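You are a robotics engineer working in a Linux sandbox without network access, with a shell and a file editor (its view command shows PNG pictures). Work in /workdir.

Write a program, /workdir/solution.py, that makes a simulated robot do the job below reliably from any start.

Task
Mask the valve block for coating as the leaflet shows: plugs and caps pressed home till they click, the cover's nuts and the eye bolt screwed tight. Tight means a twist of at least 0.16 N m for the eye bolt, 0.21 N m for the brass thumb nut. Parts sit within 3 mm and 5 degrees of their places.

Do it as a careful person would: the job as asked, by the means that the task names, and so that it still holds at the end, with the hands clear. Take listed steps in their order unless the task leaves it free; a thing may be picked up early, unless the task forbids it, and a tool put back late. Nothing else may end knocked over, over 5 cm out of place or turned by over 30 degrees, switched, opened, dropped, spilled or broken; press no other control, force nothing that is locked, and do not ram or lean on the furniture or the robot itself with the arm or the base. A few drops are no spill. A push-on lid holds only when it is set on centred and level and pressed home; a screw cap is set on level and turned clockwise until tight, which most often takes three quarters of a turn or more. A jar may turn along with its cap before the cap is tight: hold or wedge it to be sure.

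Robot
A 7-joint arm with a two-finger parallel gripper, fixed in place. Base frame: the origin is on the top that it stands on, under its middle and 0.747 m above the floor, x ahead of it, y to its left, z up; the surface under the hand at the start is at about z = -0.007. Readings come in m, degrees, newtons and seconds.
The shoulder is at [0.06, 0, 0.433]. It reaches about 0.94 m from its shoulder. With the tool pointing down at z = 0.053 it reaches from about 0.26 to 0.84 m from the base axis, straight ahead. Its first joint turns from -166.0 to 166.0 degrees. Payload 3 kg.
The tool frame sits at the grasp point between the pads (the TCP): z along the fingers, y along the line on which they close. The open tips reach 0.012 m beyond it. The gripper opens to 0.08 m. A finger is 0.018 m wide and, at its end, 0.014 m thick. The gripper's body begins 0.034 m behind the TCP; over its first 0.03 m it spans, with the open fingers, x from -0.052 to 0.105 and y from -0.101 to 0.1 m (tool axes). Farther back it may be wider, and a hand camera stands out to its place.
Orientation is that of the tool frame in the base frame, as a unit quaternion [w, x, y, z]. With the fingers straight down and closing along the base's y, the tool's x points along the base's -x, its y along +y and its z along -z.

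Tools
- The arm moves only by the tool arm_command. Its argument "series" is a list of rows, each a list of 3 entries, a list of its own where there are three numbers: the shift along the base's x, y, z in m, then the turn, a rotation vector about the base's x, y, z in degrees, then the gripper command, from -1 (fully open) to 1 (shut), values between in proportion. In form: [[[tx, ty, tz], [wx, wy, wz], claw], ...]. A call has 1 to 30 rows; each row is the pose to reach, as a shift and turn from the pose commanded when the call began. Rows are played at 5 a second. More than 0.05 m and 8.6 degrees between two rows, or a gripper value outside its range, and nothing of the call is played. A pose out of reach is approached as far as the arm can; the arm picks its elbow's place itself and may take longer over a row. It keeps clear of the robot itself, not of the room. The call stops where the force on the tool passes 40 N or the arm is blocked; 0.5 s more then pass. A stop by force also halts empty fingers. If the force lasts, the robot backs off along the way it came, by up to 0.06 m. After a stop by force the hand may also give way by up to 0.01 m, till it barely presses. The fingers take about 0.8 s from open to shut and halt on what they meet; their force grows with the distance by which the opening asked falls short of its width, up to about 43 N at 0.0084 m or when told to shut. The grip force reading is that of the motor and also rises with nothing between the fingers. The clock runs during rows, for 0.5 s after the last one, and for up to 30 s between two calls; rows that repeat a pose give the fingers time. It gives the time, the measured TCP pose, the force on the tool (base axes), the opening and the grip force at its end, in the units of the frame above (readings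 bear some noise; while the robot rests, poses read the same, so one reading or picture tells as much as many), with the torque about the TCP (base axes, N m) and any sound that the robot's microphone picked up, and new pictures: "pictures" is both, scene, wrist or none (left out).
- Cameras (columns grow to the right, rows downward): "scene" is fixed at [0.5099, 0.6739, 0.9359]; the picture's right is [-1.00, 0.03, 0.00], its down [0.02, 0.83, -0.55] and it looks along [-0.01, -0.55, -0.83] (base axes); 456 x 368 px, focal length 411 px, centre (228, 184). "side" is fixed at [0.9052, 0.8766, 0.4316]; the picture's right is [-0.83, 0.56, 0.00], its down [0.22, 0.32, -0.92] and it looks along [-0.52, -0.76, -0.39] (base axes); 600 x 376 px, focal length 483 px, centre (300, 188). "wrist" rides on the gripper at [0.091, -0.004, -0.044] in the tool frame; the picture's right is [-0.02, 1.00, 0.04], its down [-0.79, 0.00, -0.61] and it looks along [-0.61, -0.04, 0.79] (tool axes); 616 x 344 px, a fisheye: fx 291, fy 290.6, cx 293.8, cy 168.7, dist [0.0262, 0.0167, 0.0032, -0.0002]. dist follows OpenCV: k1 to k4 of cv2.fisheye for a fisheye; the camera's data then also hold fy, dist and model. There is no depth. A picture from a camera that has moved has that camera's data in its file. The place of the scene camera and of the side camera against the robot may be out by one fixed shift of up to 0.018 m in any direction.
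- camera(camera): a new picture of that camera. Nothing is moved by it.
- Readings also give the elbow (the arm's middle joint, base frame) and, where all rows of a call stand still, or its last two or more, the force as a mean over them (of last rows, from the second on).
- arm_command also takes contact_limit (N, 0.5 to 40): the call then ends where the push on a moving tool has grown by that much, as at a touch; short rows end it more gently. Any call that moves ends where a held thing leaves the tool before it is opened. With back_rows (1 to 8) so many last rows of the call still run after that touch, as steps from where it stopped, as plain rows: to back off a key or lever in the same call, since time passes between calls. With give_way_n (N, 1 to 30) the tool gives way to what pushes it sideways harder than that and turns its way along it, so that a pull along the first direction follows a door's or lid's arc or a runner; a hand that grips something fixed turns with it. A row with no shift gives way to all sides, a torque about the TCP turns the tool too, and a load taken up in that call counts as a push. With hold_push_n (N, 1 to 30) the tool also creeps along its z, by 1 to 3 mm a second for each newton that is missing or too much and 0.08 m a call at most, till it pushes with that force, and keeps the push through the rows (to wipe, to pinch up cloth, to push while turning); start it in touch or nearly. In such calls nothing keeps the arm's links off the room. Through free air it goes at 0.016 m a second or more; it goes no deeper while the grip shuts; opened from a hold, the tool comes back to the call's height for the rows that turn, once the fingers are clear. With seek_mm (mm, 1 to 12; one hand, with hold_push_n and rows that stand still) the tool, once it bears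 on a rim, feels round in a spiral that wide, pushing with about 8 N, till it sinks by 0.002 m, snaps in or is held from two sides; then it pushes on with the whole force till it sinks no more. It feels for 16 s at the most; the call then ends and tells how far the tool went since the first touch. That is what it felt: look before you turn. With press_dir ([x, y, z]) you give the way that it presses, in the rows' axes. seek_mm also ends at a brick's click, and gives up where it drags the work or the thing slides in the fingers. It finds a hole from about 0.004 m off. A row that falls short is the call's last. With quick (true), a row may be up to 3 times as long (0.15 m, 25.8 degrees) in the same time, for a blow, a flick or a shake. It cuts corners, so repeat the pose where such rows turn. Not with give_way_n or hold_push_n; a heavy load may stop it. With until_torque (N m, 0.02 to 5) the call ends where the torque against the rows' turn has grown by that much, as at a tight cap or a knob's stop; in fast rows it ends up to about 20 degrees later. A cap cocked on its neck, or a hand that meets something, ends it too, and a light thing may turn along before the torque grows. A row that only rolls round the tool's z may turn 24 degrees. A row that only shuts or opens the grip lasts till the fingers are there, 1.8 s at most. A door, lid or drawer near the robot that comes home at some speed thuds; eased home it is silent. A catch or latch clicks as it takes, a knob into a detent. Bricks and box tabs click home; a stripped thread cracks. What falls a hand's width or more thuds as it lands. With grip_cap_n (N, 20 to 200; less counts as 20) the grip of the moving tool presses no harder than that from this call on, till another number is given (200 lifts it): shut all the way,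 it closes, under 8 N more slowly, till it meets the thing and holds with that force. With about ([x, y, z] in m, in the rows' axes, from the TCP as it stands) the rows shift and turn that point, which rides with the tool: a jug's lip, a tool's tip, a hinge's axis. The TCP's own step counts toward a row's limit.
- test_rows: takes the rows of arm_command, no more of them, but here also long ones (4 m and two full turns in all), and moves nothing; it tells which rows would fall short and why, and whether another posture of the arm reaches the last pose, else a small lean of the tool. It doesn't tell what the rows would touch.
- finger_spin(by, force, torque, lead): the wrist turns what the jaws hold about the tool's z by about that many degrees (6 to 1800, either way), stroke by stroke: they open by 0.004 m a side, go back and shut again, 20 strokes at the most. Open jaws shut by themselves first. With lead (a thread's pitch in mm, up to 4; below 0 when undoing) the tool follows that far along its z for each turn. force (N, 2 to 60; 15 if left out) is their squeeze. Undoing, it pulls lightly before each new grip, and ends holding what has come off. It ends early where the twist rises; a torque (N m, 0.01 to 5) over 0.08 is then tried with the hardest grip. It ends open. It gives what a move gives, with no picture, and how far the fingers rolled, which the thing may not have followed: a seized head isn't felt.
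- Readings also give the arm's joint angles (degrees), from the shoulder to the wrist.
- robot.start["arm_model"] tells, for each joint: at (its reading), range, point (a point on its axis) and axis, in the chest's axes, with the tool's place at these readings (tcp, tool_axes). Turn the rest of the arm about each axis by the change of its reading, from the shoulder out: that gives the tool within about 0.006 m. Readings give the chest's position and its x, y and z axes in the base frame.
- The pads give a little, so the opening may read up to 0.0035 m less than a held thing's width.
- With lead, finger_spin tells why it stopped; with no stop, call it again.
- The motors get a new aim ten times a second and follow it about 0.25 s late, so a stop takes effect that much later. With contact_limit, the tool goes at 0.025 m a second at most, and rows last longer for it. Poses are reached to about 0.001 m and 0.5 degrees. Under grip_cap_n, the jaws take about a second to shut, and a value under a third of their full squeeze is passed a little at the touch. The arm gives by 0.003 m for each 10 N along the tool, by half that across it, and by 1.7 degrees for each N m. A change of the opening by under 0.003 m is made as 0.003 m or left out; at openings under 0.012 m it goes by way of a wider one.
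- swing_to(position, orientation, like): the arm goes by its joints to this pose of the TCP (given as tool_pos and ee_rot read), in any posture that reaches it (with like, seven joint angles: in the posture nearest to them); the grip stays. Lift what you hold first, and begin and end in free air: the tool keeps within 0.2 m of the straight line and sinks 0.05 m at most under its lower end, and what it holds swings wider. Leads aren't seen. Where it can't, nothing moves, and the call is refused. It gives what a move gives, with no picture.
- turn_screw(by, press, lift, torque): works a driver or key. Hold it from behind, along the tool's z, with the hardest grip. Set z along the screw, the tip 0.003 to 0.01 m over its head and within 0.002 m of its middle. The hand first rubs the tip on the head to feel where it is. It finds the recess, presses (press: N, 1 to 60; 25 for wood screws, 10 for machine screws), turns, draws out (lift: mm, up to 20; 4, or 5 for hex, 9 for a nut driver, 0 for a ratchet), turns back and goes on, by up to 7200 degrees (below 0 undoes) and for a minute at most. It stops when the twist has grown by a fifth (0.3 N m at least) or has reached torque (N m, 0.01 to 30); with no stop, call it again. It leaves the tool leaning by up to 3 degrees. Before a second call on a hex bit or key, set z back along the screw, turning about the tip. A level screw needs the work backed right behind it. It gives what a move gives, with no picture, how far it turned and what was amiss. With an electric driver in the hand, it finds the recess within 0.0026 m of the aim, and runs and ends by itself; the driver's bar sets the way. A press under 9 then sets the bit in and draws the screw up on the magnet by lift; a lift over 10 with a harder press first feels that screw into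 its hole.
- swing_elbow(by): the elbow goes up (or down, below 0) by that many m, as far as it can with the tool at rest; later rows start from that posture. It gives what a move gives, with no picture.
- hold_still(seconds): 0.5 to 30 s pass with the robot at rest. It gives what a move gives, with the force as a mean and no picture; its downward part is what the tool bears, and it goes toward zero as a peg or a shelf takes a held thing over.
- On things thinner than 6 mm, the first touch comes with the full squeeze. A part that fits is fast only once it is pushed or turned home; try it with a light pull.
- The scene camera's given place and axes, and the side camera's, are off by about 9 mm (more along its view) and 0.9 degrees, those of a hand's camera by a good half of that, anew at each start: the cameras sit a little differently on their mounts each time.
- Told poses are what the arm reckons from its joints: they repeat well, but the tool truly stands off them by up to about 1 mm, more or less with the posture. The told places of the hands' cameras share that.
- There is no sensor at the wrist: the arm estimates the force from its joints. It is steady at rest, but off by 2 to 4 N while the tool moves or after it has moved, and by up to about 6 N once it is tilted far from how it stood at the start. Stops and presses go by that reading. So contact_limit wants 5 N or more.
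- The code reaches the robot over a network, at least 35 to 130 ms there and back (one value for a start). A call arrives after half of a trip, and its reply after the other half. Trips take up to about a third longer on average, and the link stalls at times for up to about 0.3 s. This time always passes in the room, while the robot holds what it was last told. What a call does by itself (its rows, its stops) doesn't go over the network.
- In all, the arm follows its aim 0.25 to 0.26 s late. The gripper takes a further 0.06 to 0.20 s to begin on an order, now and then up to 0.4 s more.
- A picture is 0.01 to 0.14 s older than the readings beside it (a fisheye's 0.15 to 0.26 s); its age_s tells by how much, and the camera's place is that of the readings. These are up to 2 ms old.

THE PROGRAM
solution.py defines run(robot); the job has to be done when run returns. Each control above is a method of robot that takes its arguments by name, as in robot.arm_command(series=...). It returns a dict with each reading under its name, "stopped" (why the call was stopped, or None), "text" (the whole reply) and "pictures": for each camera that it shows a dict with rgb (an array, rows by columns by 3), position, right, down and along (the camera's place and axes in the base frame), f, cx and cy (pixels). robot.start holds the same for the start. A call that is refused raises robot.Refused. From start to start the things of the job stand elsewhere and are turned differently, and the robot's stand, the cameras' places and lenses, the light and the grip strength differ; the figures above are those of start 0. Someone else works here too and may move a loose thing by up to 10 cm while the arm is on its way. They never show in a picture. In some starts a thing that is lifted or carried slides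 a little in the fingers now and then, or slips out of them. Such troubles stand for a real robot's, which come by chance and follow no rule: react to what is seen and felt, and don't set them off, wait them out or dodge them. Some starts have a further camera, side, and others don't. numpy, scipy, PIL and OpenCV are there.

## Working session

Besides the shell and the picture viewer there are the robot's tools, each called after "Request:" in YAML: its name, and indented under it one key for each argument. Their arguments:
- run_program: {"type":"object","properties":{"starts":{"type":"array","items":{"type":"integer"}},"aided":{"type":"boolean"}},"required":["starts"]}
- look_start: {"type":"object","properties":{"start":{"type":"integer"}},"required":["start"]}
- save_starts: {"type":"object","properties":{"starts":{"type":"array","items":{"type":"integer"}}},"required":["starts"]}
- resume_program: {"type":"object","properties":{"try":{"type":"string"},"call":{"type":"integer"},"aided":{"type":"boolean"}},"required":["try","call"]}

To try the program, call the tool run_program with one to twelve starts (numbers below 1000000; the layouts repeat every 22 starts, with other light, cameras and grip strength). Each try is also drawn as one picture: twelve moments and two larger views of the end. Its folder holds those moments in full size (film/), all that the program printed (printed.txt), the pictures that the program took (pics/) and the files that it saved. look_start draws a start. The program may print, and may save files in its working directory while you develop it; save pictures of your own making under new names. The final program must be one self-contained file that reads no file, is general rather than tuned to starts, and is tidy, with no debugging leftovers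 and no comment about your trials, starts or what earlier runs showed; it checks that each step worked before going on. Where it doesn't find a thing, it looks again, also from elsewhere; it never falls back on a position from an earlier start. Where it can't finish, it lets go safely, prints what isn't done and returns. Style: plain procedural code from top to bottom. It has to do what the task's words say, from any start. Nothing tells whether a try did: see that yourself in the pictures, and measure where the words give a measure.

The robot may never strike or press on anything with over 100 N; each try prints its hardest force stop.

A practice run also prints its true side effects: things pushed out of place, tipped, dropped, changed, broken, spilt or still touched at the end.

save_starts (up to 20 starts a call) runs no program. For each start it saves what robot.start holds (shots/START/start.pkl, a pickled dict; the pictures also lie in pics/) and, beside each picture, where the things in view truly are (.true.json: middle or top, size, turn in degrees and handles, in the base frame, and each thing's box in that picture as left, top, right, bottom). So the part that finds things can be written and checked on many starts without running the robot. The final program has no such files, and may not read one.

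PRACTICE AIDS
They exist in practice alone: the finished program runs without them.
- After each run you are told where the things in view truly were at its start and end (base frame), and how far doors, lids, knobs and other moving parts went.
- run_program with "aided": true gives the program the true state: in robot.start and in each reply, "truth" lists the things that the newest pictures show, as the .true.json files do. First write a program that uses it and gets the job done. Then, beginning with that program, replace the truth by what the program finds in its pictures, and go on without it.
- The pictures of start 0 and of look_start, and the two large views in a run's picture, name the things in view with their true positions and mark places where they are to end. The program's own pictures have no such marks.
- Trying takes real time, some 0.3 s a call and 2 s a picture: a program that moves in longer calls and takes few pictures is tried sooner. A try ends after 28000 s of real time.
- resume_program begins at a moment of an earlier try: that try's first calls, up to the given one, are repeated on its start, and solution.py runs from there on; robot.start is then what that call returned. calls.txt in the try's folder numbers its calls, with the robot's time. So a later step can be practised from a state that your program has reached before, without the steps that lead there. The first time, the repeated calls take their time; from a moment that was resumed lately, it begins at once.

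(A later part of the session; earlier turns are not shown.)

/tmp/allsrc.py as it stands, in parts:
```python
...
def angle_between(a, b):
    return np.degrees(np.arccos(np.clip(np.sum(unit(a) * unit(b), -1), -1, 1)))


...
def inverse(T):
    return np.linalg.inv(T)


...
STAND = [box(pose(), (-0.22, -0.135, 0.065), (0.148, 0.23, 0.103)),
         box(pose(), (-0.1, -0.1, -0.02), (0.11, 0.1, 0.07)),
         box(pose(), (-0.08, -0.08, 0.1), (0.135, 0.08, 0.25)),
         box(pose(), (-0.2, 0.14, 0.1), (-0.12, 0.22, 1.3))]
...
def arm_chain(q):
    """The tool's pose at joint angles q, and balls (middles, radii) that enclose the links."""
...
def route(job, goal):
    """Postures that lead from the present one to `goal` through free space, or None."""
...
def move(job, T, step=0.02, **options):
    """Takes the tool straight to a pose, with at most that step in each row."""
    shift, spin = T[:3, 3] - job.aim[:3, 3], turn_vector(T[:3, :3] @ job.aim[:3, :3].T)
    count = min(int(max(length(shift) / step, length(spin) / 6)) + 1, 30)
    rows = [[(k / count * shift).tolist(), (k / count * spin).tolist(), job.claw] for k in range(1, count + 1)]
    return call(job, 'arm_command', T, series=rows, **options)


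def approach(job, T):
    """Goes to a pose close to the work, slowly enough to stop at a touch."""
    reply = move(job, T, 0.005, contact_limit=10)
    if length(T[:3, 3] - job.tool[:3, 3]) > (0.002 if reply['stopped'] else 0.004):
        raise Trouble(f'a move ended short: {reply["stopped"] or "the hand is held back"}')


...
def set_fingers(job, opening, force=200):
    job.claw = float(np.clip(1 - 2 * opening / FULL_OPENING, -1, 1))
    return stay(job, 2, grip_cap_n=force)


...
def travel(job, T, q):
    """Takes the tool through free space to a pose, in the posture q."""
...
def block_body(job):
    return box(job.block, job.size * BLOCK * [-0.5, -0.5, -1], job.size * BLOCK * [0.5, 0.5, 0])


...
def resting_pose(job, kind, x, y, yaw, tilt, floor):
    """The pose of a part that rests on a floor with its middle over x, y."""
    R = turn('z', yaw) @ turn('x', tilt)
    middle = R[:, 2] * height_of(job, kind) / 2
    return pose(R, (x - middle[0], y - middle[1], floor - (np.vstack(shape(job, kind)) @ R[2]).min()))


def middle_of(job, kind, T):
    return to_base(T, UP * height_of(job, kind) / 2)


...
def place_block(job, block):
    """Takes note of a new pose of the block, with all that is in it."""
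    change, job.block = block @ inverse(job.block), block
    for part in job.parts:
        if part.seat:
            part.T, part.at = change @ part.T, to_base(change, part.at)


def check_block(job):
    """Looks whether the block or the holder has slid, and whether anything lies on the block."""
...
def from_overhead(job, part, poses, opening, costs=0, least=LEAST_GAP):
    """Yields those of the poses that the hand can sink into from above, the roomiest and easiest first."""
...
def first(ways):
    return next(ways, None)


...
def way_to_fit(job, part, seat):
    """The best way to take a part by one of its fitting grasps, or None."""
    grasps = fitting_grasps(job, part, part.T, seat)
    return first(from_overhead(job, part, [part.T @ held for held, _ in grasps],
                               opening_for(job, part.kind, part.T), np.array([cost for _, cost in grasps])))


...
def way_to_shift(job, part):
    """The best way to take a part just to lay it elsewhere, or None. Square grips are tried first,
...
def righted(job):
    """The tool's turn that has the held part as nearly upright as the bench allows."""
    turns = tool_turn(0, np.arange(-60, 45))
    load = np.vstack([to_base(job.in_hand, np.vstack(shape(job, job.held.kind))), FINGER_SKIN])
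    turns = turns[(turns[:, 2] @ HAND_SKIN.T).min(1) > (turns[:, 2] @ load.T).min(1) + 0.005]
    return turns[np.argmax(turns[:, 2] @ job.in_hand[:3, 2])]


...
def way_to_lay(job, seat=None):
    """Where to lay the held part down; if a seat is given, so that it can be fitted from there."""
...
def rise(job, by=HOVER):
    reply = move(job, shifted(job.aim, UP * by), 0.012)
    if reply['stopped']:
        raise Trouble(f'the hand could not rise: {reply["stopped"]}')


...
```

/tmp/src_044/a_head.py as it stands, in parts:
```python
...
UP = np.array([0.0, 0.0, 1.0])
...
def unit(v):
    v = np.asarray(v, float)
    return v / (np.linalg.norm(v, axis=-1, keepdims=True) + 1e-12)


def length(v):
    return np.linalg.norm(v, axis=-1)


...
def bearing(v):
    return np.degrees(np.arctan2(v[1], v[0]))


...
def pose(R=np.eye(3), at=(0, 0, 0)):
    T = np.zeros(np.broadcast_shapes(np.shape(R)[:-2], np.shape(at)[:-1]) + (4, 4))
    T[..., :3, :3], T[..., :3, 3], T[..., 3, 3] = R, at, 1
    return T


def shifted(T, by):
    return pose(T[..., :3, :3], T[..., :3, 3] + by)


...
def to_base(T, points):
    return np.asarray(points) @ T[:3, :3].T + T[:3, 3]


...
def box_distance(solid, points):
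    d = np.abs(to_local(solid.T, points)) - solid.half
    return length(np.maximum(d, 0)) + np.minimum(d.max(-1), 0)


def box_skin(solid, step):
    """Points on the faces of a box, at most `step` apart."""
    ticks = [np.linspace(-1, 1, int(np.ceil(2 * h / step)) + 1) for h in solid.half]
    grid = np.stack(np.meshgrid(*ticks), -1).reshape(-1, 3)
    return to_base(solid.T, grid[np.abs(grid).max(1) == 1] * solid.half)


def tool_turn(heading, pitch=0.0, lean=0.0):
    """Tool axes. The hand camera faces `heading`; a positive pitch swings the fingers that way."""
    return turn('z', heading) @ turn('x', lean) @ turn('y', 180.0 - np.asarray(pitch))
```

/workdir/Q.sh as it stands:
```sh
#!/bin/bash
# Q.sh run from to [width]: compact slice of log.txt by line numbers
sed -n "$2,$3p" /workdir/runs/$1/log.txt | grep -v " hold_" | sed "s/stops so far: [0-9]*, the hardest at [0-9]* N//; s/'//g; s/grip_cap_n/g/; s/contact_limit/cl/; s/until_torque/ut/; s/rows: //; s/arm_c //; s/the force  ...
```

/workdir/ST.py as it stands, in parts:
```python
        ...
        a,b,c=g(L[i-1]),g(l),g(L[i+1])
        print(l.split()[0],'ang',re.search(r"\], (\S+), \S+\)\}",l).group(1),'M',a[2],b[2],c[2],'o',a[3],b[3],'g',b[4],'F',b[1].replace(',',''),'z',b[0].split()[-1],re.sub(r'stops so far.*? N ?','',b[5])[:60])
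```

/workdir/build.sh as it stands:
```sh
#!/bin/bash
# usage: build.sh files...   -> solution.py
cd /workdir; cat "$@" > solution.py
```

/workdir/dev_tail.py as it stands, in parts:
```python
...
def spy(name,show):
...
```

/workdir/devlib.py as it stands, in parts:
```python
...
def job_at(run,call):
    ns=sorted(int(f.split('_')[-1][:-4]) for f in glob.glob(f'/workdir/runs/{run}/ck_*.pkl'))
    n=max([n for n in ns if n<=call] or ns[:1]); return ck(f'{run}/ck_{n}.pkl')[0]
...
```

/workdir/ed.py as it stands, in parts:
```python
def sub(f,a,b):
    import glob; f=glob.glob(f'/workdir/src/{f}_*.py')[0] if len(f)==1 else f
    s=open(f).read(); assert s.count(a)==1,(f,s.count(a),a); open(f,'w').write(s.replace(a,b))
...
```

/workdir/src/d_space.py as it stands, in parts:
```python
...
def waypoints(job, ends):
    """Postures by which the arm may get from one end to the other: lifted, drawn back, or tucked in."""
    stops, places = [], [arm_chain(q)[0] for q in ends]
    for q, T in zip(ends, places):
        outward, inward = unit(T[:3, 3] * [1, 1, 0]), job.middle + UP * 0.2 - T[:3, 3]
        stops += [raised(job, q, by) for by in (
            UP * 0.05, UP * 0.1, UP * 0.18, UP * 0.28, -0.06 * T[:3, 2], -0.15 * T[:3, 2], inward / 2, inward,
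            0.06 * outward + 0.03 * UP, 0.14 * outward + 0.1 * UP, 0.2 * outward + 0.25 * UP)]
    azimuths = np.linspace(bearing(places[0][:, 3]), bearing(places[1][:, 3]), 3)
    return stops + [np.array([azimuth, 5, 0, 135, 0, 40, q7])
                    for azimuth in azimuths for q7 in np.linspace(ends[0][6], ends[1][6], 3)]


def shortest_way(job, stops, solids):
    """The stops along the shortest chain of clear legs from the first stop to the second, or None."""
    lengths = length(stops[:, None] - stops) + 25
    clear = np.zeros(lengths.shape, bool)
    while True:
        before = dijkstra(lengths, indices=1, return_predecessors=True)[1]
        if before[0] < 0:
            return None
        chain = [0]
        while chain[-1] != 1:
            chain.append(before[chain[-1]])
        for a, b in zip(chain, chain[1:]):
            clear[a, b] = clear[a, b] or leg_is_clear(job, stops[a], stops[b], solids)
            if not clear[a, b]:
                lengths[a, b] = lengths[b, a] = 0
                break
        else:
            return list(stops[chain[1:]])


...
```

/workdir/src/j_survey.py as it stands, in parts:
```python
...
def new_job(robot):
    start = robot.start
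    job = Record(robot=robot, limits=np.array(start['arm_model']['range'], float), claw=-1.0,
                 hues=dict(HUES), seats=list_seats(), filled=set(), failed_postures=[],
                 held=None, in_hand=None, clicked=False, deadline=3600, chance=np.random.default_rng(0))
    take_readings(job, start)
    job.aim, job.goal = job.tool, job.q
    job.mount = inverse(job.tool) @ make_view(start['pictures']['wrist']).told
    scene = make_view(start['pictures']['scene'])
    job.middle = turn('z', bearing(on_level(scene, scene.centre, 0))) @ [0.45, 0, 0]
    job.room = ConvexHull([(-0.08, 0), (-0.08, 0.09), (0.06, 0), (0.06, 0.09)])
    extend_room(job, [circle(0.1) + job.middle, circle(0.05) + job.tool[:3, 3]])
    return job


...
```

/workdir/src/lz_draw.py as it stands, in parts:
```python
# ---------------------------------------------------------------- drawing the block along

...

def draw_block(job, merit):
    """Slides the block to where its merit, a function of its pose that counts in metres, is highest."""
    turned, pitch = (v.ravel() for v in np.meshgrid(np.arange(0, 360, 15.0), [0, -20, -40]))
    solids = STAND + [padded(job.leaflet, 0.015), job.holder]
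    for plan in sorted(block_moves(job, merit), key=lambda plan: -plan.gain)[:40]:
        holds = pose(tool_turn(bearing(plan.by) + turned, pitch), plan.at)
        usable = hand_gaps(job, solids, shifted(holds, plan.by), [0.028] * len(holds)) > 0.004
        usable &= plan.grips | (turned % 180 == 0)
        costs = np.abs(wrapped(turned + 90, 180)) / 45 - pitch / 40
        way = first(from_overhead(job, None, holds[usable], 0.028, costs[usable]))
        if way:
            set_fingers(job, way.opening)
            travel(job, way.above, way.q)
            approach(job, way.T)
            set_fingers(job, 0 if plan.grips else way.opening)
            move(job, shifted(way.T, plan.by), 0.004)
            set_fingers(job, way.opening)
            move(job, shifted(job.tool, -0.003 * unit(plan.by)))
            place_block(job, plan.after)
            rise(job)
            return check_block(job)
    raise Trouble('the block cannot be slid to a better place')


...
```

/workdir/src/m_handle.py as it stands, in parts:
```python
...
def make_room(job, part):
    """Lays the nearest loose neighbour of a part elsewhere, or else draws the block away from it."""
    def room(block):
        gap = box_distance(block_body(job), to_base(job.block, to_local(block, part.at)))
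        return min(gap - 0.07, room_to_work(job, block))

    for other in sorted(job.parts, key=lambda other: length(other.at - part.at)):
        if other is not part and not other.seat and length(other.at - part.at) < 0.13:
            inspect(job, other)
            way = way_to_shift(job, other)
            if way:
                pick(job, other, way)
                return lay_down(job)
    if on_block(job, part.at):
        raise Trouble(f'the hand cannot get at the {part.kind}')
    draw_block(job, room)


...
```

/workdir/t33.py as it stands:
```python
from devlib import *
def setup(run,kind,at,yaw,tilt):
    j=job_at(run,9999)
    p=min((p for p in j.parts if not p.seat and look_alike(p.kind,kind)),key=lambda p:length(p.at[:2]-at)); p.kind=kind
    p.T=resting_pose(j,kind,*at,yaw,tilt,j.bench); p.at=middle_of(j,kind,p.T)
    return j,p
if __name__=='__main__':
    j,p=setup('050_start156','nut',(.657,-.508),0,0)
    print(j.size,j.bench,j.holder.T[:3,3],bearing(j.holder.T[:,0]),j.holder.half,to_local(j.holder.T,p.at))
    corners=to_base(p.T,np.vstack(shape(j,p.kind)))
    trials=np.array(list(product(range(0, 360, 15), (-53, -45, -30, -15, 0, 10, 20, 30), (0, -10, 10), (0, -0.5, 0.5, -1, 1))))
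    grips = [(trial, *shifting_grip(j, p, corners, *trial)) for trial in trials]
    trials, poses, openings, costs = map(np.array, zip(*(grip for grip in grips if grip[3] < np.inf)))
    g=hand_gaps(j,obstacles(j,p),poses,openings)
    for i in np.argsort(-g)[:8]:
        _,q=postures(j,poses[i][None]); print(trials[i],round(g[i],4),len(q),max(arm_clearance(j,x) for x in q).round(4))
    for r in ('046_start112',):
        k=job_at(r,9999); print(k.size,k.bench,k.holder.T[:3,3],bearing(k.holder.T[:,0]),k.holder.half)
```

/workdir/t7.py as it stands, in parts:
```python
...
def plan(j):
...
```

```bash
cd /workdir && grep -n "PARKING\|is_taken_flat" src/*.py | cut -c1-140 && ./Q.sh 050_start165 196 213 && python3 t33.py
```

```text
src/f_block.py:21:PARKING = Record(kind='eye bolt', at=HOLE_PLACES[8] - UP * 0.012, rim=0, hole=None)
src/i_fit.py:121:    for seat, yaw in product(job.seats + [PARKING], range(0, 180, 6 if kind == 'eye bolt' else 180)):
src/k_grasp.py:76:def is_taken_flat(kind, T):
src/k_grasp.py:81:    return (0.009 if is_taken_flat(kind, T) else grip_width(job, kind)) + PLAY + 0.01 * (tilt_of(T) > 150)
src/m_handle.py:62:        set_fingers(job, 0, 200 if part.kind in ('cover', 'nut') or is_taken_flat(part.kind, part.T) else 20)
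src/m_handle.py:74:    part.seat = None if seat is PARKING else seat
src/o_main.py:14:    if part.kind == 'eye bolt' and tilt_of(part.T) > 20 and difficulty(job, part, PARKING) < np.inf:
src/o_main.py:15:        stages.insert(0, PARKING)
# ===== blue 240 393.0 03:22
241 395.9 swing {q: [13 65 -6 72 -22 39 -93] dq: 0 err: .3} [.8101 .082 .0794] F [-1.4 2.2 -.9] M -.14 o .0 33.3
# likeliest 1 blue .96 tilt 102 [.847 .019 .005]
244 399.4 swing {q: [1 68 1 71 16 23 -33] dq: 0 err: .8} [.8464 .0177 .0692] F [.0 1.2 -1.3] M -.2 o .0 32.9
# likeliest 2 blue .97 tilt 102 [.847 .019 .005]
# way_to_shift
247 402.8 {g: 200 (2 [0 0 0] .0 .35)} [.8465 .0172 .0693] F [.0 .9 -1.2] M -.25 o .026 .1
248 405.5 swing {q: [-3 72 6 65 1 27 -111] dq: 2 err: .8} [.8518 .0249 .0592] F [1.6 1.8 -1.8] M -.17 o .026 .0
249 408.1 swing {q: [-7 76 13 59 -14 32 -190] dq: 4 err: .5} [.8563 .0208 .0512] F [.5 1.4 .2] M -.01 o .026 .1
# refit .9 [-1.7 -1.1 -1. ]
252 411.6 {cl: 10 (9 [-1.7 -1.2 -40.0] 1.0 .35)} [.8544 .0198 .0114] F [1.0 -.4 -1.4] M -.02 o .026 .1
253 413.1 {g: 20 (2 [0 0 0] .0 1.0)} [.8545 .0199 .0115] F [1.1 -.5 -1.3] M -.02 o .0159 20.5
254 414.5 {(4 [.0 .0 40.0] .0 1.0)} [.8539 .0196 .0512] F [1.7 .8 -2.7] M .03 o .0159 20.5
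255 418.1 swing {q: [-8 37 16 111 -12 43 -181] dq: 1 err: .9} [.637 .0863 .146] F [1.4 2.3 -1.8] M .27 o .0159 20.4
256 419.8 swing {q: [26 41 16 128 -29 12 -188] dq: 37 err: 257.1} [.4125 .3826 .0657] F [-27.6 20.8 -3.9] M .2 o .0015 .0 stopped: the held thing left
# TROUBLE in lay_down a swing ended short: the held thing left the tool
257 421.2 {(4 [.0 .0 37.7] .0 1.0)} [.4221 .3749 .1037] F [.8 3.5 -1.9] M .03 o .0 33.6
258 423.7 swing {q: [40 27 10 129 -30 28 -121] dq: 1 err: .8} [.3913 .4047 .1518] F [-.2 1.2 -2.8] M -.11 o .0 32.8
1.0036914986058258 -0.009342755544287599 [ 0.5676 -0.4256  0.0363] 132.0 [0.0823 0.0105 0.0457] [-0.1211 -0.0113 -0.0371]
[ 90.    0.  -10.    0.5] -0.0022 8 0.0018
[ 90.   0. -10.   0.] -0.0037 10 -0.0001
[ 30.  10. -10.   0.] -0.0039 8 0.0028
[300.   10.   10.   -0.5] -0.0045 2 0.0052
[105.   0. -10.   1.] -0.0051 10 0.0008
[ 90.    0.  -10.   -0.5] -0.0061 12 -0.0018
[ 30.   10.  -10.   -0.5] -0.0063 10 0.0019
[210. -15.  10.  -1.] -0.0063 11 0.0006
1.003569305314976 -0.008631066484093518 [ 0.5649 -0.4284  0.037 ] 129.0 [0.0823 0.0105 0.0457]
```

```bash
cd /workdir && grep -n "left the tool\|thud" runs/050_start165/log.txt | cut -c1-220; ./Q.sh 050_start165 556 580 130
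```

```text
210:256 419.8 swing {'q': [26, 41, 16, 128, -29, 12, -188], 'dq': 37, 'err': 257.1} [0.4125, 0.3826, 0.0657] F [-27.6, 20.8, -3.9] M 0.2 o 0.0015 0.0 stopped: the held thing left the tool; the commanded pose is now the m
211:   # TROUBLE in lay_down a swing ended short: the held thing left the tool; the commanded pose is now the measured one
637:722 1161.5 swing {'q': [23, 54, -10, 72, -26, 41, 73], 'dq': 0, 'err': 0.5} [0.8433, 0.1808, 0.2334] F [0.1, -0.1, -2.5] M -0.14 o 0.0 2.0 heard: thud stopped: the held thing left the tool; the commanded pose is now 
638:   # TROUBLE in lay_down a swing ended short: the held thing left the tool; the commanded pose is now the measured one
635 1029.8 swing {q: [-8 39 17 143 18 -7 19] dq: 2 err: .9} [.4999 .0719 .0544] F [.3 .0 -.8] M .15 o .0093 21.7
636 1032.4 {cl: 7 (10 [.0 .0 -40.0] .0 1.0)} [.501 .0716 .0151] F [2.0 2.5 -1.2] M .25 o .0093 21.8
637 1033.6 {g: 200 (2 [0 0 0] .0 .44)} [.501 .0716 .0151] F [2.0 2.5 -1.1] M .27 o .0223 .1
638 1034.9 {(4 [.0 .0 40.0] .0 .44)} [.5008 .0719 .0547] F [1.0 .9 -1.9] M .22 o .0223 .0
639 1036.8 swing {q: [-8 38 8 122 13 36 27] dq: 0 err: .5} [.5559 .0242 .0779] F [.0 2.0 -1.3] M .22 o .0223 .1
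# likeliest 1 cap .98 tilt 90 [.499 .071 .004]
642 1041.0 swing {q: [-9 37 11 127 12 32 -60] dq: 2 err: .8} [.5296 .0483 .0729] F [1.4 1.6 -.5] M .35 o .0223 .0
643 1043.9 swing {q: [-8 36 13 132 13 28 -149] dq: 1 err: .4} [.5014 .0703 .0677] F [1.4 1.6 .1] M .24 o .0223 .0
# likeliest 2 cap .98 tilt 90 [.499 .071 .004]
# mouth_darkness .03 angle 35 call 645
646 1046.4 {g: 200 (2 [0 0 0] .0 .23)} [.5014 .0703 .0677] F [1.4 1.6 .2] M .24 o .0302 .1
647 1047.5 swing {q: [-9 42 12 123 12 42 -158] dq: 2 err: .7} [.5043 .0672 .0523] F [.9 1.4 -1.3] M .55 o .0302 .0
# refit .99 [-1.4  .6  .2]
650 1051.0 {cl: 10 (9 [-1.4 .6 -40.0] .2 .23)} [.5024 .0686 .0121] F [.5 1.5 -.1] M .49 o .0302 .1
651 1053.4 {g: 20 (2 [0 0 0] .0 1.0)} [.5024 .0686 .0121] F [.5 1.5 .0] M .49 o .0098 19.2
652 1054.7 {(4 [.0 .0 40.0] .0 1.0)} [.5022 .0684 .0526] F [2.2 3.0 -1.7] M .33 o .0098 19.8
# righted 8 -52
653 1057.4 swing {q: [-11 34 14 127 11 46 -156] dq: 0 err: .3} [.5019 .068 .1022] F [3.0 1.4 -2.1] M .47 o .0098 19.8
654 1060.4 swing {q: [-12 36 12 133 74 46 -79] dq: 1 err: .7} [.4897 .1181 .0884] F [3.2 .9 1.0] M .58 o .0098 19.5
655 1063.3 swing {q: [-10 38 9 139 139 46 -3] dq: 0 err: .4} [.5007 .0723 .0566] F [2.4 -1.1 -.1] M -.06 o .0098 19.7
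656 1066.1 {cl: 7 (11 [.0 .0 -40.0] .0 1.0)} [.5009 .0723 .0162] F [1.9 -1.1 -.6] M .04 o .0098 19.6
657 1067.2 {g: 200 (2 [0 0 0] .0 .43)} [.5008 .0723 .0162] F [2.0 -1.1 -.7] M .05 o .0228 .0
658 1068.6 {(4 [.0 .0 40.0] .0 .43)} [.5005 .0722 .0563] F [3.5 -.1 -.2] M .11 o .0228 .1
659 1072.4 swing {q: [-5 38 6 121 15 38 27] dq: 0 err: .5} [.5614 .0301 .0833] F [.9 2.1 -1.8] M .34 o .0228 .0
# likeliest 1 cap .95 tilt 180 [.506 .076 .008]
```

```bash
cd /workdir && for d in runs/04[67]_start* runs/050_start*; do grep -B1 "left the tool" $d/log.txt | grep -v "^--" | sed "s/'//g; s/, / /g; s/stops so far.*//" | awk -v d=$(basename $d) '{print d, $0}' | cut -c1-175; done | grep -v TROUBLE | head -50
```

```text
046_start112 726 1152.7 arm_c {contact_limit: 10 rows: (9 [1.0 -0.4 -40.0] 0.0 0.21)} [0.4398 -0.4381 0.0111] F [-1.5 1.5 1.1] M 0.08 o 0.0314 0.0
046_start112 727 1154.0 arm_c {grip_cap_n: 200 rows: (2 [0 0 0] 0.0 0.64)} [0.4398 -0.4381 0.0111] F [-1.5 1.4 1.1] M 0.06 o 0.0141 0.4 stopped in row 2: the held thing left t
046_start113 423 698.0 arm_c {grip_cap_n: 20 rows: (2 [0 0 0] 0.0 1.0)} [0.2671 -0.1067 0.015] F [-1.1 -1.6 10.8] M -0.23 o 0.0262 13.7 
046_start113 424 699.1 arm_c {rows: (4 [0.0 0.0 40.0] 0.0 1.0)} [0.2678 -0.1057 0.0312] F [2.3 2.8 -0.4] M -0.21 o 0.0028 0.1 
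046_start113 611 1012.0 arm_c {contact_limit: 10 rows: (9 [-2.0 -0.9 -40.0] 0.5 0.19)} [0.3404 0.1806 0.0073] F [0.8 0.0 2.8] M 0.03 o 0.0318 0.1 
046_start113 612 1014.4 arm_c {grip_cap_n: 20 rows: (2 [0 0 0] 0.0 0.68)} [0.3403 0.1809 0.0075] F [0.4 0.9 1.6] M -0.02 o 0.014 4.2 
046_start113 613 1015.4 arm_c {rows: (4 [0.0 0.0 40.0] 0.0 0.68)} [0.3405 0.1808 0.0322] F [0.5 0.2 -1.0] M -0.27 o 0.0129 0.5 
046_start113 718 1177.3 arm_c {contact_limit: 10 rows: (9 [2.5 2.4 -40.0] 0.4 0.19)} [0.4776 -0.4402 0.0074] F [-1.0 2.5 4.5] M -0.02 o 0.0322 0.4 
046_start113 719 1179.4 arm_c {grip_cap_n: 20 rows: (2 [0 0 0] 0.0 0.68)} [0.4783 -0.4409 0.0073] F [-0.3 1.2 5.7] M -0.08 o 0.0143 6.0 
046_start113 750 1232.0 arm_c {contact_limit: 10 rows: (4 [0.0 0.0 -17.6] 0.0 0.62)} [0.3161 -0.1069 0.0775] F [1.5 2.3 1.1] M 0.01 o 0.0154 3.3 
046_start113 751 1233.6 arm_c {rows: (7 [0.0 0.0 -13.0] 0.0 0.62)} [0.3161 -0.1072 0.0666] F [1.2 1.6 1.3] M 0.09 o 0.015 0.9 
046_start113 906 1471.9 arm_c {contact_limit: 10 rows: (9 [-1.1 -0.7 -40.0] 0.0 0.19)} [0.3425 0.1827 0.0108] F [2.3 1.1 0.4] M 0.01 o 0.0325 0.0 
046_start113 907 1473.3 arm_c {grip_cap_n: 200 rows: (2 [0 0 0] 0.0 0.62)} [0.3433 0.1828 0.0111] F [1.5 1.8 0.6] M -0.05 o 0.0154 2.7 
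046_start114 268 446.6 arm_c {contact_limit: 10 rows: (9 [-0.9 1.1 -40.0] 0.7 0.34)} [0.5825 -0.0772 0.0083] F [0.1 0.5 -1.6] M 0.05 o 0.027 0.0 
046_start114 269 447.7 arm_c {grip_cap_n: 20 rows: (2 [0 0 0] 0.0 1.0)} [0.5825 -0.0772 0.0083] F [-0.2 0.3 -1.4] M 0.03 o 0.0104 15.3 
046_start114 494 827.4 arm_c {contact_limit: 10 rows: (9 [-1.5 1.3 -40.0] 0.4 0.22)} [0.4622 -0.0452 0.0117] F [-0.1 1.3 0.1] M 0.03 o 0.0308 0.0 
046_start114 495 829.4 arm_c {grip_cap_n: 20 rows: (2 [0 0 0] 0.0 0.71)} [0.4623 -0.0452 0.0117] F [-0.2 1.4 0.2] M 0.02 o 0.0122 3.8 
046_start114    # righted 11 34
046_start114 568 934.5 swing {q: [0 31 -4 151 62 45 -6] dq: 12 err: 142.1} [0.3205 0.0491 0.0642] F [-0.4 -1.6 0.2] M 0.07 o 0.0115 0.2 
046_start114 715 1190.5 arm_c {contact_limit: 10 rows: (9 [1.2 -0.3 -40.0] 1.5 0.42)} [0.7153 -0.1271 0.0087] F [-1.4 2.1 -1.5] M -0.02 o 0.023 0.2 
046_start114 716 1192.1 arm_c {grip_cap_n: 20 rows: (2 [0 0 0] 0.0 0.71)} [0.7153 -0.127 0.0084] F [-1.7 1.4 -1.2] M 0.07 o 0.0124 4.7 
046_start114 733 1218.9 arm_c {contact_limit: 10 rows: (9 [-0.7 1.2 -40.0] 0.5 0.22)} [0.6611 -0.0643 0.0116] F [1.4 -0.7 -0.5] M -0.02 o 0.0308 0.0 
046_start114 734 1220.5 arm_c {grip_cap_n: 20 rows: (2 [0 0 0] 0.0 0.71)} [0.6611 -0.0643 0.0117] F [1.3 -0.6 -0.3] M -0.03 o 0.0092 24.5 
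046_start114 798 1314.3 arm_c {contact_limit: 10 rows: (9 [0.4 -0.4 -40.0] 0.3 0.22)} [0.3098 0.0285 0.011] F [-2.6 0.2 -2.6] M 0.11 o 0.031 0.0 
046_start114 799 1316.1 arm_c {grip_cap_n: 20 rows: (2 [0 0 0] 0.0 0.71)} [0.3097 0.0286 0.0111] F [-2.8 0.3 -2.1] M 0.12 o 0.0122 3.7 
046_start122 270 426.6 arm_c {rows: (4 [0.0 0.0 40.0] 0.0 1.0)} [0.4101 0.3444 0.0505] F [-0.4 -1.4 -1.6] M 0.21 o 0.0101 19.8 
046_start122 271 429.0 swing {q: [42 39 1 133 -5 8 -146] dq: 46 err: 12.0} [0.4108 0.3361 0.0511] F [-0.8 0.3 -0.6] M 0.14 o 0.0 12.3 
046_start122    # righted 12 33
046_start122 500 785.1 swing {q: [46 45 4 105 4 72 7] dq: 0 err: 0.9} [0.3447 0.3779 0.0952] F [-0.6 -1.1 -1.1] M 0.22 o 0.011 0.0 
046_start122    # righted 7 -53
046_start122 693 1080.8 swing {q: [48 43 5 117 33 41 -105] dq: 29 err: 41.0} [0.3234 0.4369 0.059] F [1.0 -0.3 -0.8] M 0.12 o 0.0115 0.1 
047_start133 131 213.8 arm_c {rows: (4 [0.0 0.0 40.0] 0.0 1.0)} [0.3906 0.1135 0.0552] F [0.8 -0.7 -0.8] M -0.1 o 0.0112 20.6
047_start133 132 215.3 swing {q: [19 34 1 137 -3 41 -7] dq: 73 err: 73.8} [0.3883 0.1202 0.0583] F [1.3 0.5 -0.9] M 0.07 o 0.0 26.7 stopped: the held thing left the tool; the 
047_start133 490 788.7 arm_c {grip_cap_n: 20 rows: (2 [0 0 0] 0.0 0.68)} [0.3183 0.0268 0.0157] F [-0.2 0.2 0.3] M 0.09 o 0.0132 15.7
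047_start133 491 789.2 arm_c {rows: (4 [0.0 0.0 40.0] 0.0 0.68)} [0.3184 0.0265 0.0178] F [-0.3 -0.2 -0.7] M 0.04 o 0.014 6.3 stopped in row 1: the held thing left the tool; t
047_start133 516 827.4 arm_c {contact_limit: 10 rows: (9 [1.2 -0.3 -40.0] 2.2 0.19)} [0.4692 0.0615 0.0153] F [0.8 0.2 -0.1] M 0.05 o 0.0328 0.1
047_start133 517 829.0 arm_c {grip_cap_n: 20 rows: (2 [0 0 0] 0.0 0.68)} [0.4693 0.0615 0.0154] F [0.7 0.2 0.2] M 0.05 o 0.0104 28.0 stopped in row 2: the held thing left the 
047_start133 536 859.7 arm_c {contact_limit: 10 rows: (9 [0.6 -0.1 -40.0] 0.0 0.19)} [0.5233 0.1055 0.0194] F [2.0 0.2 0.7] M 0.19 o 0.0325 0.0
047_start133 537 860.8 arm_c {grip_cap_n: 200 rows: (2 [0 0 0] 0.0 0.62)} [0.5234 0.1056 0.0193] F [2.3 0.5 0.6] M 0.2 o 0.0146 4.9 stopped in row 2: the held thing left the t
047_start133 576 913.5 arm_c {contact_limit: 10 rows: (9 [0.5 1.2 -40.0] 0.1 0.39)} [0.0654 0.2646 0.0152] F [1.5 -0.7 -0.6] M -0.05 o 0.0241 0.1
047_start133 577 914.8 arm_c {grip_cap_n: 20 rows: (2 [0 0 0] 0.0 0.68)} [0.0655 0.2647 0.0153] F [1.5 -0.8 -0.3] M -0.05 o 0.0104 28.2 stopped in row 2: the held thing left t
047_start133 598 951.7 arm_c {grip_cap_n: 20 rows: (2 [0 0 0] 0.0 0.68)} [0.3927 0.0904 0.0156] F [1.3 0.2 0.1] M -0.01 o 0.0137 5.0
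047_start133 599 953.0 arm_c {rows: (4 [0.0 0.0 40.0] 0.0 0.68)} [0.3928 0.0902 0.0552] F [0.9 -1.3 0.5] M -0.22 o 0.0123 0.0 stopped in row 4: the held thing left the tool; t
047_start133 650 1030.1 arm_c {contact_limit: 10 rows: (9 [-0.9 0.5 -40.0] 0.5 0.19)} [0.6108 0.1036 0.0147] F [0.4 0.2 1.3] M 0.06 o 0.0322 0.0
047_start133 651 1031.8 arm_c {grip_cap_n: 20 rows: (2 [0 0 0] 0.0 0.68)} [0.6106 0.1034 0.0147] F [0.3 1.1 0.5] M 0.02 o 0.0104 22.9 stopped in row 2: the held thing left the
047_start133 670 1063.3 arm_c {contact_limit: 10 rows: (9 [-0.2 -0.0 -40.0] 0.0 0.19)} [0.6122 0.1117 0.0195] F [1.0 -0.2 -0.5] M 0.02 o 0.0325 0.0
047_start133 671 1064.5 arm_c {grip_cap_n: 200 rows: (2 [0 0 0] 0.0 0.62)} [0.6122 0.1117 0.0194] F [1.2 -0.5 -0.1] M 0.02 o 0.0151 2.4 stopped in row 2: the held thing left t
047_start133 709 1112.3 arm_c {contact_limit: 10 rows: (9 [0.4 0.4 -40.0] 0.0 0.19)} [0.393 0.0904 0.0148] F [0.5 -0.4 -0.2] M -0.07 o 0.0319 0.0
047_start133 710 1114.0 arm_c {grip_cap_n: 20 rows: (2 [0 0 0] 0.0 0.68)} [0.3929 0.0905 0.0148] F [0.4 -0.3 -0.1] M -0.06 o 0.0104 22.9 stopped in row 2: the held thing left 
047_start133 728 1143.8 arm_c {contact_limit: 10 rows: (9 [0.0 -0.1 -40.0] 0.0 0.19)} [0.6134 0.106 0.0194] F [0.3 -0.2 0.0] M 0.11 o 0.0325 0.0
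```

```bash
cd /workdir && cat > e_.py <<'EOF'
from ed import *
F='/workdir/src/lz_draw.py'
sub(F,"""            set_fingers(job, way.opening)
            travel(job, way.above, way.q)
            approach(job, way.T)
            set_fingers(job, 0 if plan.grips else way.opening)
            move(job, shifted(way.T, plan.by), 0.004)
            set_fingers(job, way.opening)
            move(job, shifted(job.tool, -0.003 * unit(plan.by)))
            place_block(job, plan.after)
            rise(job)
            return check_block(job)
""","""            drag(job, way, plan.by, plan.grips)
            place_block(job, plan.after)
            return check_block(job)
""")
sub(F,'''def draw_block(job, merit):''','''def drag(job, way, by, grips):
    """Takes a large thing along over the bench, in a grip or ahead of the open fingers."""
    set_fingers(job, way.opening)
    travel(job, way.above, way.q)
    approach(job, way.T)
    set_fingers(job, 0 if grips else way.opening)
    move(job, shifted(way.T, by), 0.004)
    set_fingers(job, way.opening)
    move(job, shifted(job.tool, -0.003 * unit(by)))
    rise(job)


def nudge_holder(job, part):
    """Slides the holder a little away from a part that it towers over, once at most; gives whether it did."""
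    holder, by = job.holder, 0.03 * unit((job.holder.T[:3, 3] - part.at) * [1, 1, 0])
    if job.nudged or holder.half[2] < 0.03 or box_distance(holder, part.at) > 0.09:
        return False
    top = to_base(holder.T, UP * (holder.half[2] - 0.006))
    way = first(from_overhead(job, None, pose(tool_turn(bearing(holder.T[:, 0]) + np.array([0, 180]), 0), top), 0.055))
    job.nudged = way is not None and all(box_distance(solid, box_skin(holder, 0.02) + by).min() > 0.005
                                         for solid in (block_body(job), job.leaflet, *STAND))
    if job.nudged:
        drag(job, way, by, True)
        holder.T = shifted(holder.T, by)
    return job.nudged


def draw_block(job, merit):''')
sub(F,"drawing the block along","sliding the block and the holder")
sub('m','''    """Lays the nearest loose neighbour of a part elsewhere, or else draws the block away from it."""''','''    """Lays the nearest loose neighbour of a part elsewhere, or else slides the holder or the block away from it."""''')
sub('m',"""    draw_block(job, room)
""","""    if not nudge_holder(job, part):
        draw_block(job, room)
""")
sub('j',"held=None, in_hand=None, clicked=False, deadline=3600, chance","held=None, in_hand=None, clicked=False, nudged=False, deadline=3600, chance")
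sub('d','''    """The stops along the shortest chain of clear legs from the first stop to the second, or None."""
    lengths = length(stops[:, None] - stops) + 25
''','''    """The stops along the shortest chain of clear legs from the first stop to the second, or None.
    A part is rather carried low, and over the middle of the bench."""
    places = np.array([arm_chain(q)[0][:3, 3] for q in stops])
    tolls = bool(job.held) * 3000 * np.maximum(places[:, 2] - 0.07, 0) * length(places - job.middle)
    lengths = length(stops[:, None] - stops) + 25 + tolls[:, None] + tolls
''')
sub('d',"""            0.06 * outward + 0.03 * UP,""","""            -0.08 * outward + 0.02 * UP, -0.2 * outward + 0.04 * UP, inward - 0.08 * UP,
            0.06 * outward + 0.03 * UP,""")
EOF
python3 e_.py && sed -n '/^def tool_turn/,/^$/p;/^def pose/,/^$/p' src/a_head.py && ./Q.sh 050_start165 626 638 130
cat > t35.py <<'EOF'
from t33 import *
j,p=setup('050_start156','nut',(.657,-.508),0,0); j.nudged=False; j.failed_postures=[]
import devlib
devlib.drag=lambda j,w,by,g:print('drag',w.T[:3,3],w.q.round(),w.cost,by)
print(nudge_holder(j,p)); w=way_to_shift(j,p); print(w and (w.cost,w.q.round())); w=way_to_fit(j,p,j.seats[0]); print(w and w.cost)
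EOF
python3 t35.py
```

```text
def pose(R=np.eye(3), at=(0, 0, 0)):
    T = np.zeros(np.broadcast_shapes(np.shape(R)[:-2], np.shape(at)[:-1]) + (4, 4))
    T[..., :3, :3], T[..., :3, 3], T[..., 3, 3] = R, at, 1
    return T

def tool_turn(heading, pitch=0.0, lean=0.0):
    """Tool axes. The hand camera faces `heading`; a positive pitch swings the fingers that way."""
    return turn('z', heading) @ turn('x', lean) @ turn('y', 180.0 - np.asarray(pitch))

711 1143.5 swing {q: [21 72 -6 61 -19 39 -16] dq: 0 err: 1.0} [.8223 .2007 .0731] F [.2 .4 -.1] M -.08 o .0 31.1
712 1146.2 swing {q: [19 77 -8 51 -14 42 68] dq: 3 err: .3} [.8455 .1784 .0677] F [.1 .4 -1.1] M -.04 o .0 31.5
# likeliest 2 cap .97 tilt 90 [.847 .178 .004]
# mouth_darkness -.04 angle 34 call 714
715 1148.9 {g: 200 (2 [0 0 0] .0 .23)} [.8456 .1785 .0678] F [.1 .4 -1.2] M -.05 o .031 .0
716 1150.0 swing {q: [21 76 -10 59 -29 31 78] dq: 1 err: 1.1} [.8425 .1811 .0534] F [-.3 .3 -1.5] M -.09 o .031 .0
# refit .98 [ .7 -.3 -.5]
719 1153.5 {cl: 10 (9 [.7 -.3 -40.0] .5 .23)} [.8433 .1807 .0123] F [-1.3 .2 -1.2] M -.15 o .031 .0
720 1155.9 {g: 20 (2 [0 0 0] .0 1.0)} [.8433 .1803 .0126] F [-.9 .5 -1.2] M -.11 o .0102 19.3
721 1157.2 {(4 [.0 .0 40.0] .0 1.0)} [.8433 .1813 .0526] F [-.5 .5 -2.9] M -.32 o .0101 18.5
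# righted 8 -52
722 1161.5 swing {q: [23 54 -10 72 -26 41 73] dq: 0 err: .5} [.8433 .1808 .2334] F [.1 -.1 -2.5] M -.14 o .0 2.0 heard: thud stopp
# TROUBLE in lay_down a swing ended short: the held thing left the tool
drag [ 0.5676 -0.4256  0.076 ] [-41.  47.   1.  98.  -2.  35.   9.] 0.47109486858563604 [-0.0221  0.0203  0.    ]
True
(np.float64(3.1132789340257863), array([ -42.,   75.,    1.,   56.,    9.,   42., -138.]))
None
```

```bash
cd /workdir && cat > t36.py <<'EOF'
from t33 import *
j=job_at('050_start165',722); j.nudged=False
p=min(j.parts,key=lambda p:length(p.at[:2]-(.847,.178))); p.kind='cap'
j.q=np.array([21,76,-10,59,-29,31,78.]); j.tool=arm_chain(j.q)[0]; j.opening=.0101
seat=j.seats[0]
for yaw in (bearing(j.tool[:,0])+90,bearing(j.tool[:,0])-90):
    p.T=resting_pose(j,'cap',.847,.178,yaw,90,j.bench); p.at=middle_of(j,'cap',p.T)
    j.held=p; j.in_hand=inverse(shifted(j.tool,UP*(.0123-j.tool[2,3])))@p.T; j.rest_turn=righted(j)
    w=way_to_lay(j,seat); t=time.time(); r=route(j,w.q)
    print(round(angle_between(j.rest_turn@j.in_hand[:3,2],UP)),round(time.time()-t,1),[arm_chain(q)[0][:3,3].round(2).tolist() for q in r])
print(j.leaflet.T[:3,3],j.holder.T[:3,3],j.holder.half,j.middle)
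EOF
python3 t36.py; cat P.sh; sed -n 1,40p t7.py | cut -c1-200
```

```text
8 0.6 [[0.64, 0.14, 0.09], [0.5, 0.07, 0.06]]
89 3.4 [[0.44, 0.33, 0.29], [0.21, 0.56, 0.15], [0.16, 0.43, 0.05]]
[0.5041 0.5839 0.0875] [0.696  0.1507 0.0064] [0.0781 0.0434 0.01  ] [0.4207 0.1523 0.0389]
export OMP_NUM_THREADS=1 OPENBLAS_NUM_THREADS=1; (python3 t7.py "range(0,11)" $1 > /tmp/a.txt 2>&1 & python3 t7.py "range(11,22)" $1 > /tmp/b.txt 2>&1; wait); cat /tmp/a.txt /tmp/b.txt
# offline planning test
from devlib import *
B=pickle.load(open('blocks.pkl','rb'))
LIM=np.array([[-164,164],[-99,99],[-164,164],[6,174],[-164,164],[-33,179],[-209,119.]])
def mkjob(s,seed=0):
    rng=np.random.default_rng(seed*100+s)
    j=Record(**vars(B[s])); j.bench=j.block[2,3]-j.size*BLOCK[2]; j.limits=LIM; j.held=None; j.chance=rng; j.opening=.03; j.parts=[]; j.failed_postures=[]; j.seats=list_seats()
    j.middle=to_base(j.block,(0,-.08,0)); j.q=np.array([bearing(j.middle),5,0,142,0,33,0.])
    for t in truth(s):
        k=NAMES.get(t['name'][:3])
        if k:
            T=resting_pose(j,k,*t['centre'][:2],t['yaw'] if k=='cover' and seed==0 else rng.uniform(0,360),KINDS[k].tilts[0],j.bench)
            j.parts.append(Record(kind=k,at=middle_of(j,k,T),T=T,seat=None))
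    j.room=ConvexHull([(-0.08, 0), (-0.08, 0.09), (0.06, 0), (0.06, 0.09)])
    extend_room(j, to_base(j.block, circle(1) * [0.22, 0.2, 0] + [0, -0.08, 0]))
    known=np.vstack([p.at for p in j.parts]+[box_skin(block_body(j),1)]); j.worktop=ConvexHull(known[:,:2]); extend_room(j,known)
    return j
def go(j,w):
    r=route(j,w.q); S=obstacles(j); c=[round(1000*clearance(j,q,S)) for q in (j.q,w.q)]; j.q=w.q; return "" if r else f"!ROUTE{c}"
import devlib
def fake_draw(j,f):
    sv={n:getattr(devlib,n) for n in('set_fingers','travel','approach','move','rise','check_block')}
    for n in sv: setattr(devlib,n,lambda *a,**k:None)
    devlib.move=lambda j,T,*a:print('  drag to',T[:2,3],end=' ')
    devlib.approach=lambda j,T,*a:print('  from',T[:2,3],end=' ')
    try: f()
    except Trouble as e: print(e)
    for n in sv: setattr(devlib,n,sv[n])
    print('room',round(room_to_work(j,j.block),3),'disp',round(displacement(j,j.block),2),'gap',round(stand_gap(j,j.block,STUD_PLACES),3))
def pull(job):
    job.first_block=job.block
    if room_to_work(job,job.block)<.015: fake_draw(job,lambda:draw_block(job, lambda block: room_to_work(job, block)))
def plan(j):
    out=[]; pull(j)
    for seat in j.seats:
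        ps=[p for p in j.parts if p.kind==seat.kind and not p.seat]
        if not ps: out.append('-'); continue
        p=ps[0]; o=seat.kind[:2]
        if not fitting_grasps(j,p,p.T,seat): o+='!SEAT'
        for k in range(6):
```

```bash
cd /workdir && cat >> dev_tail.py <<'EOF'
spy('nudge_holder',lambda j,r,*a:(r,))
EOF
./build.sh src/*.py dev_tail.py && python3 -c "import ast;ast.parse(open('solution.py').read())"
```

```text
(no output)
```

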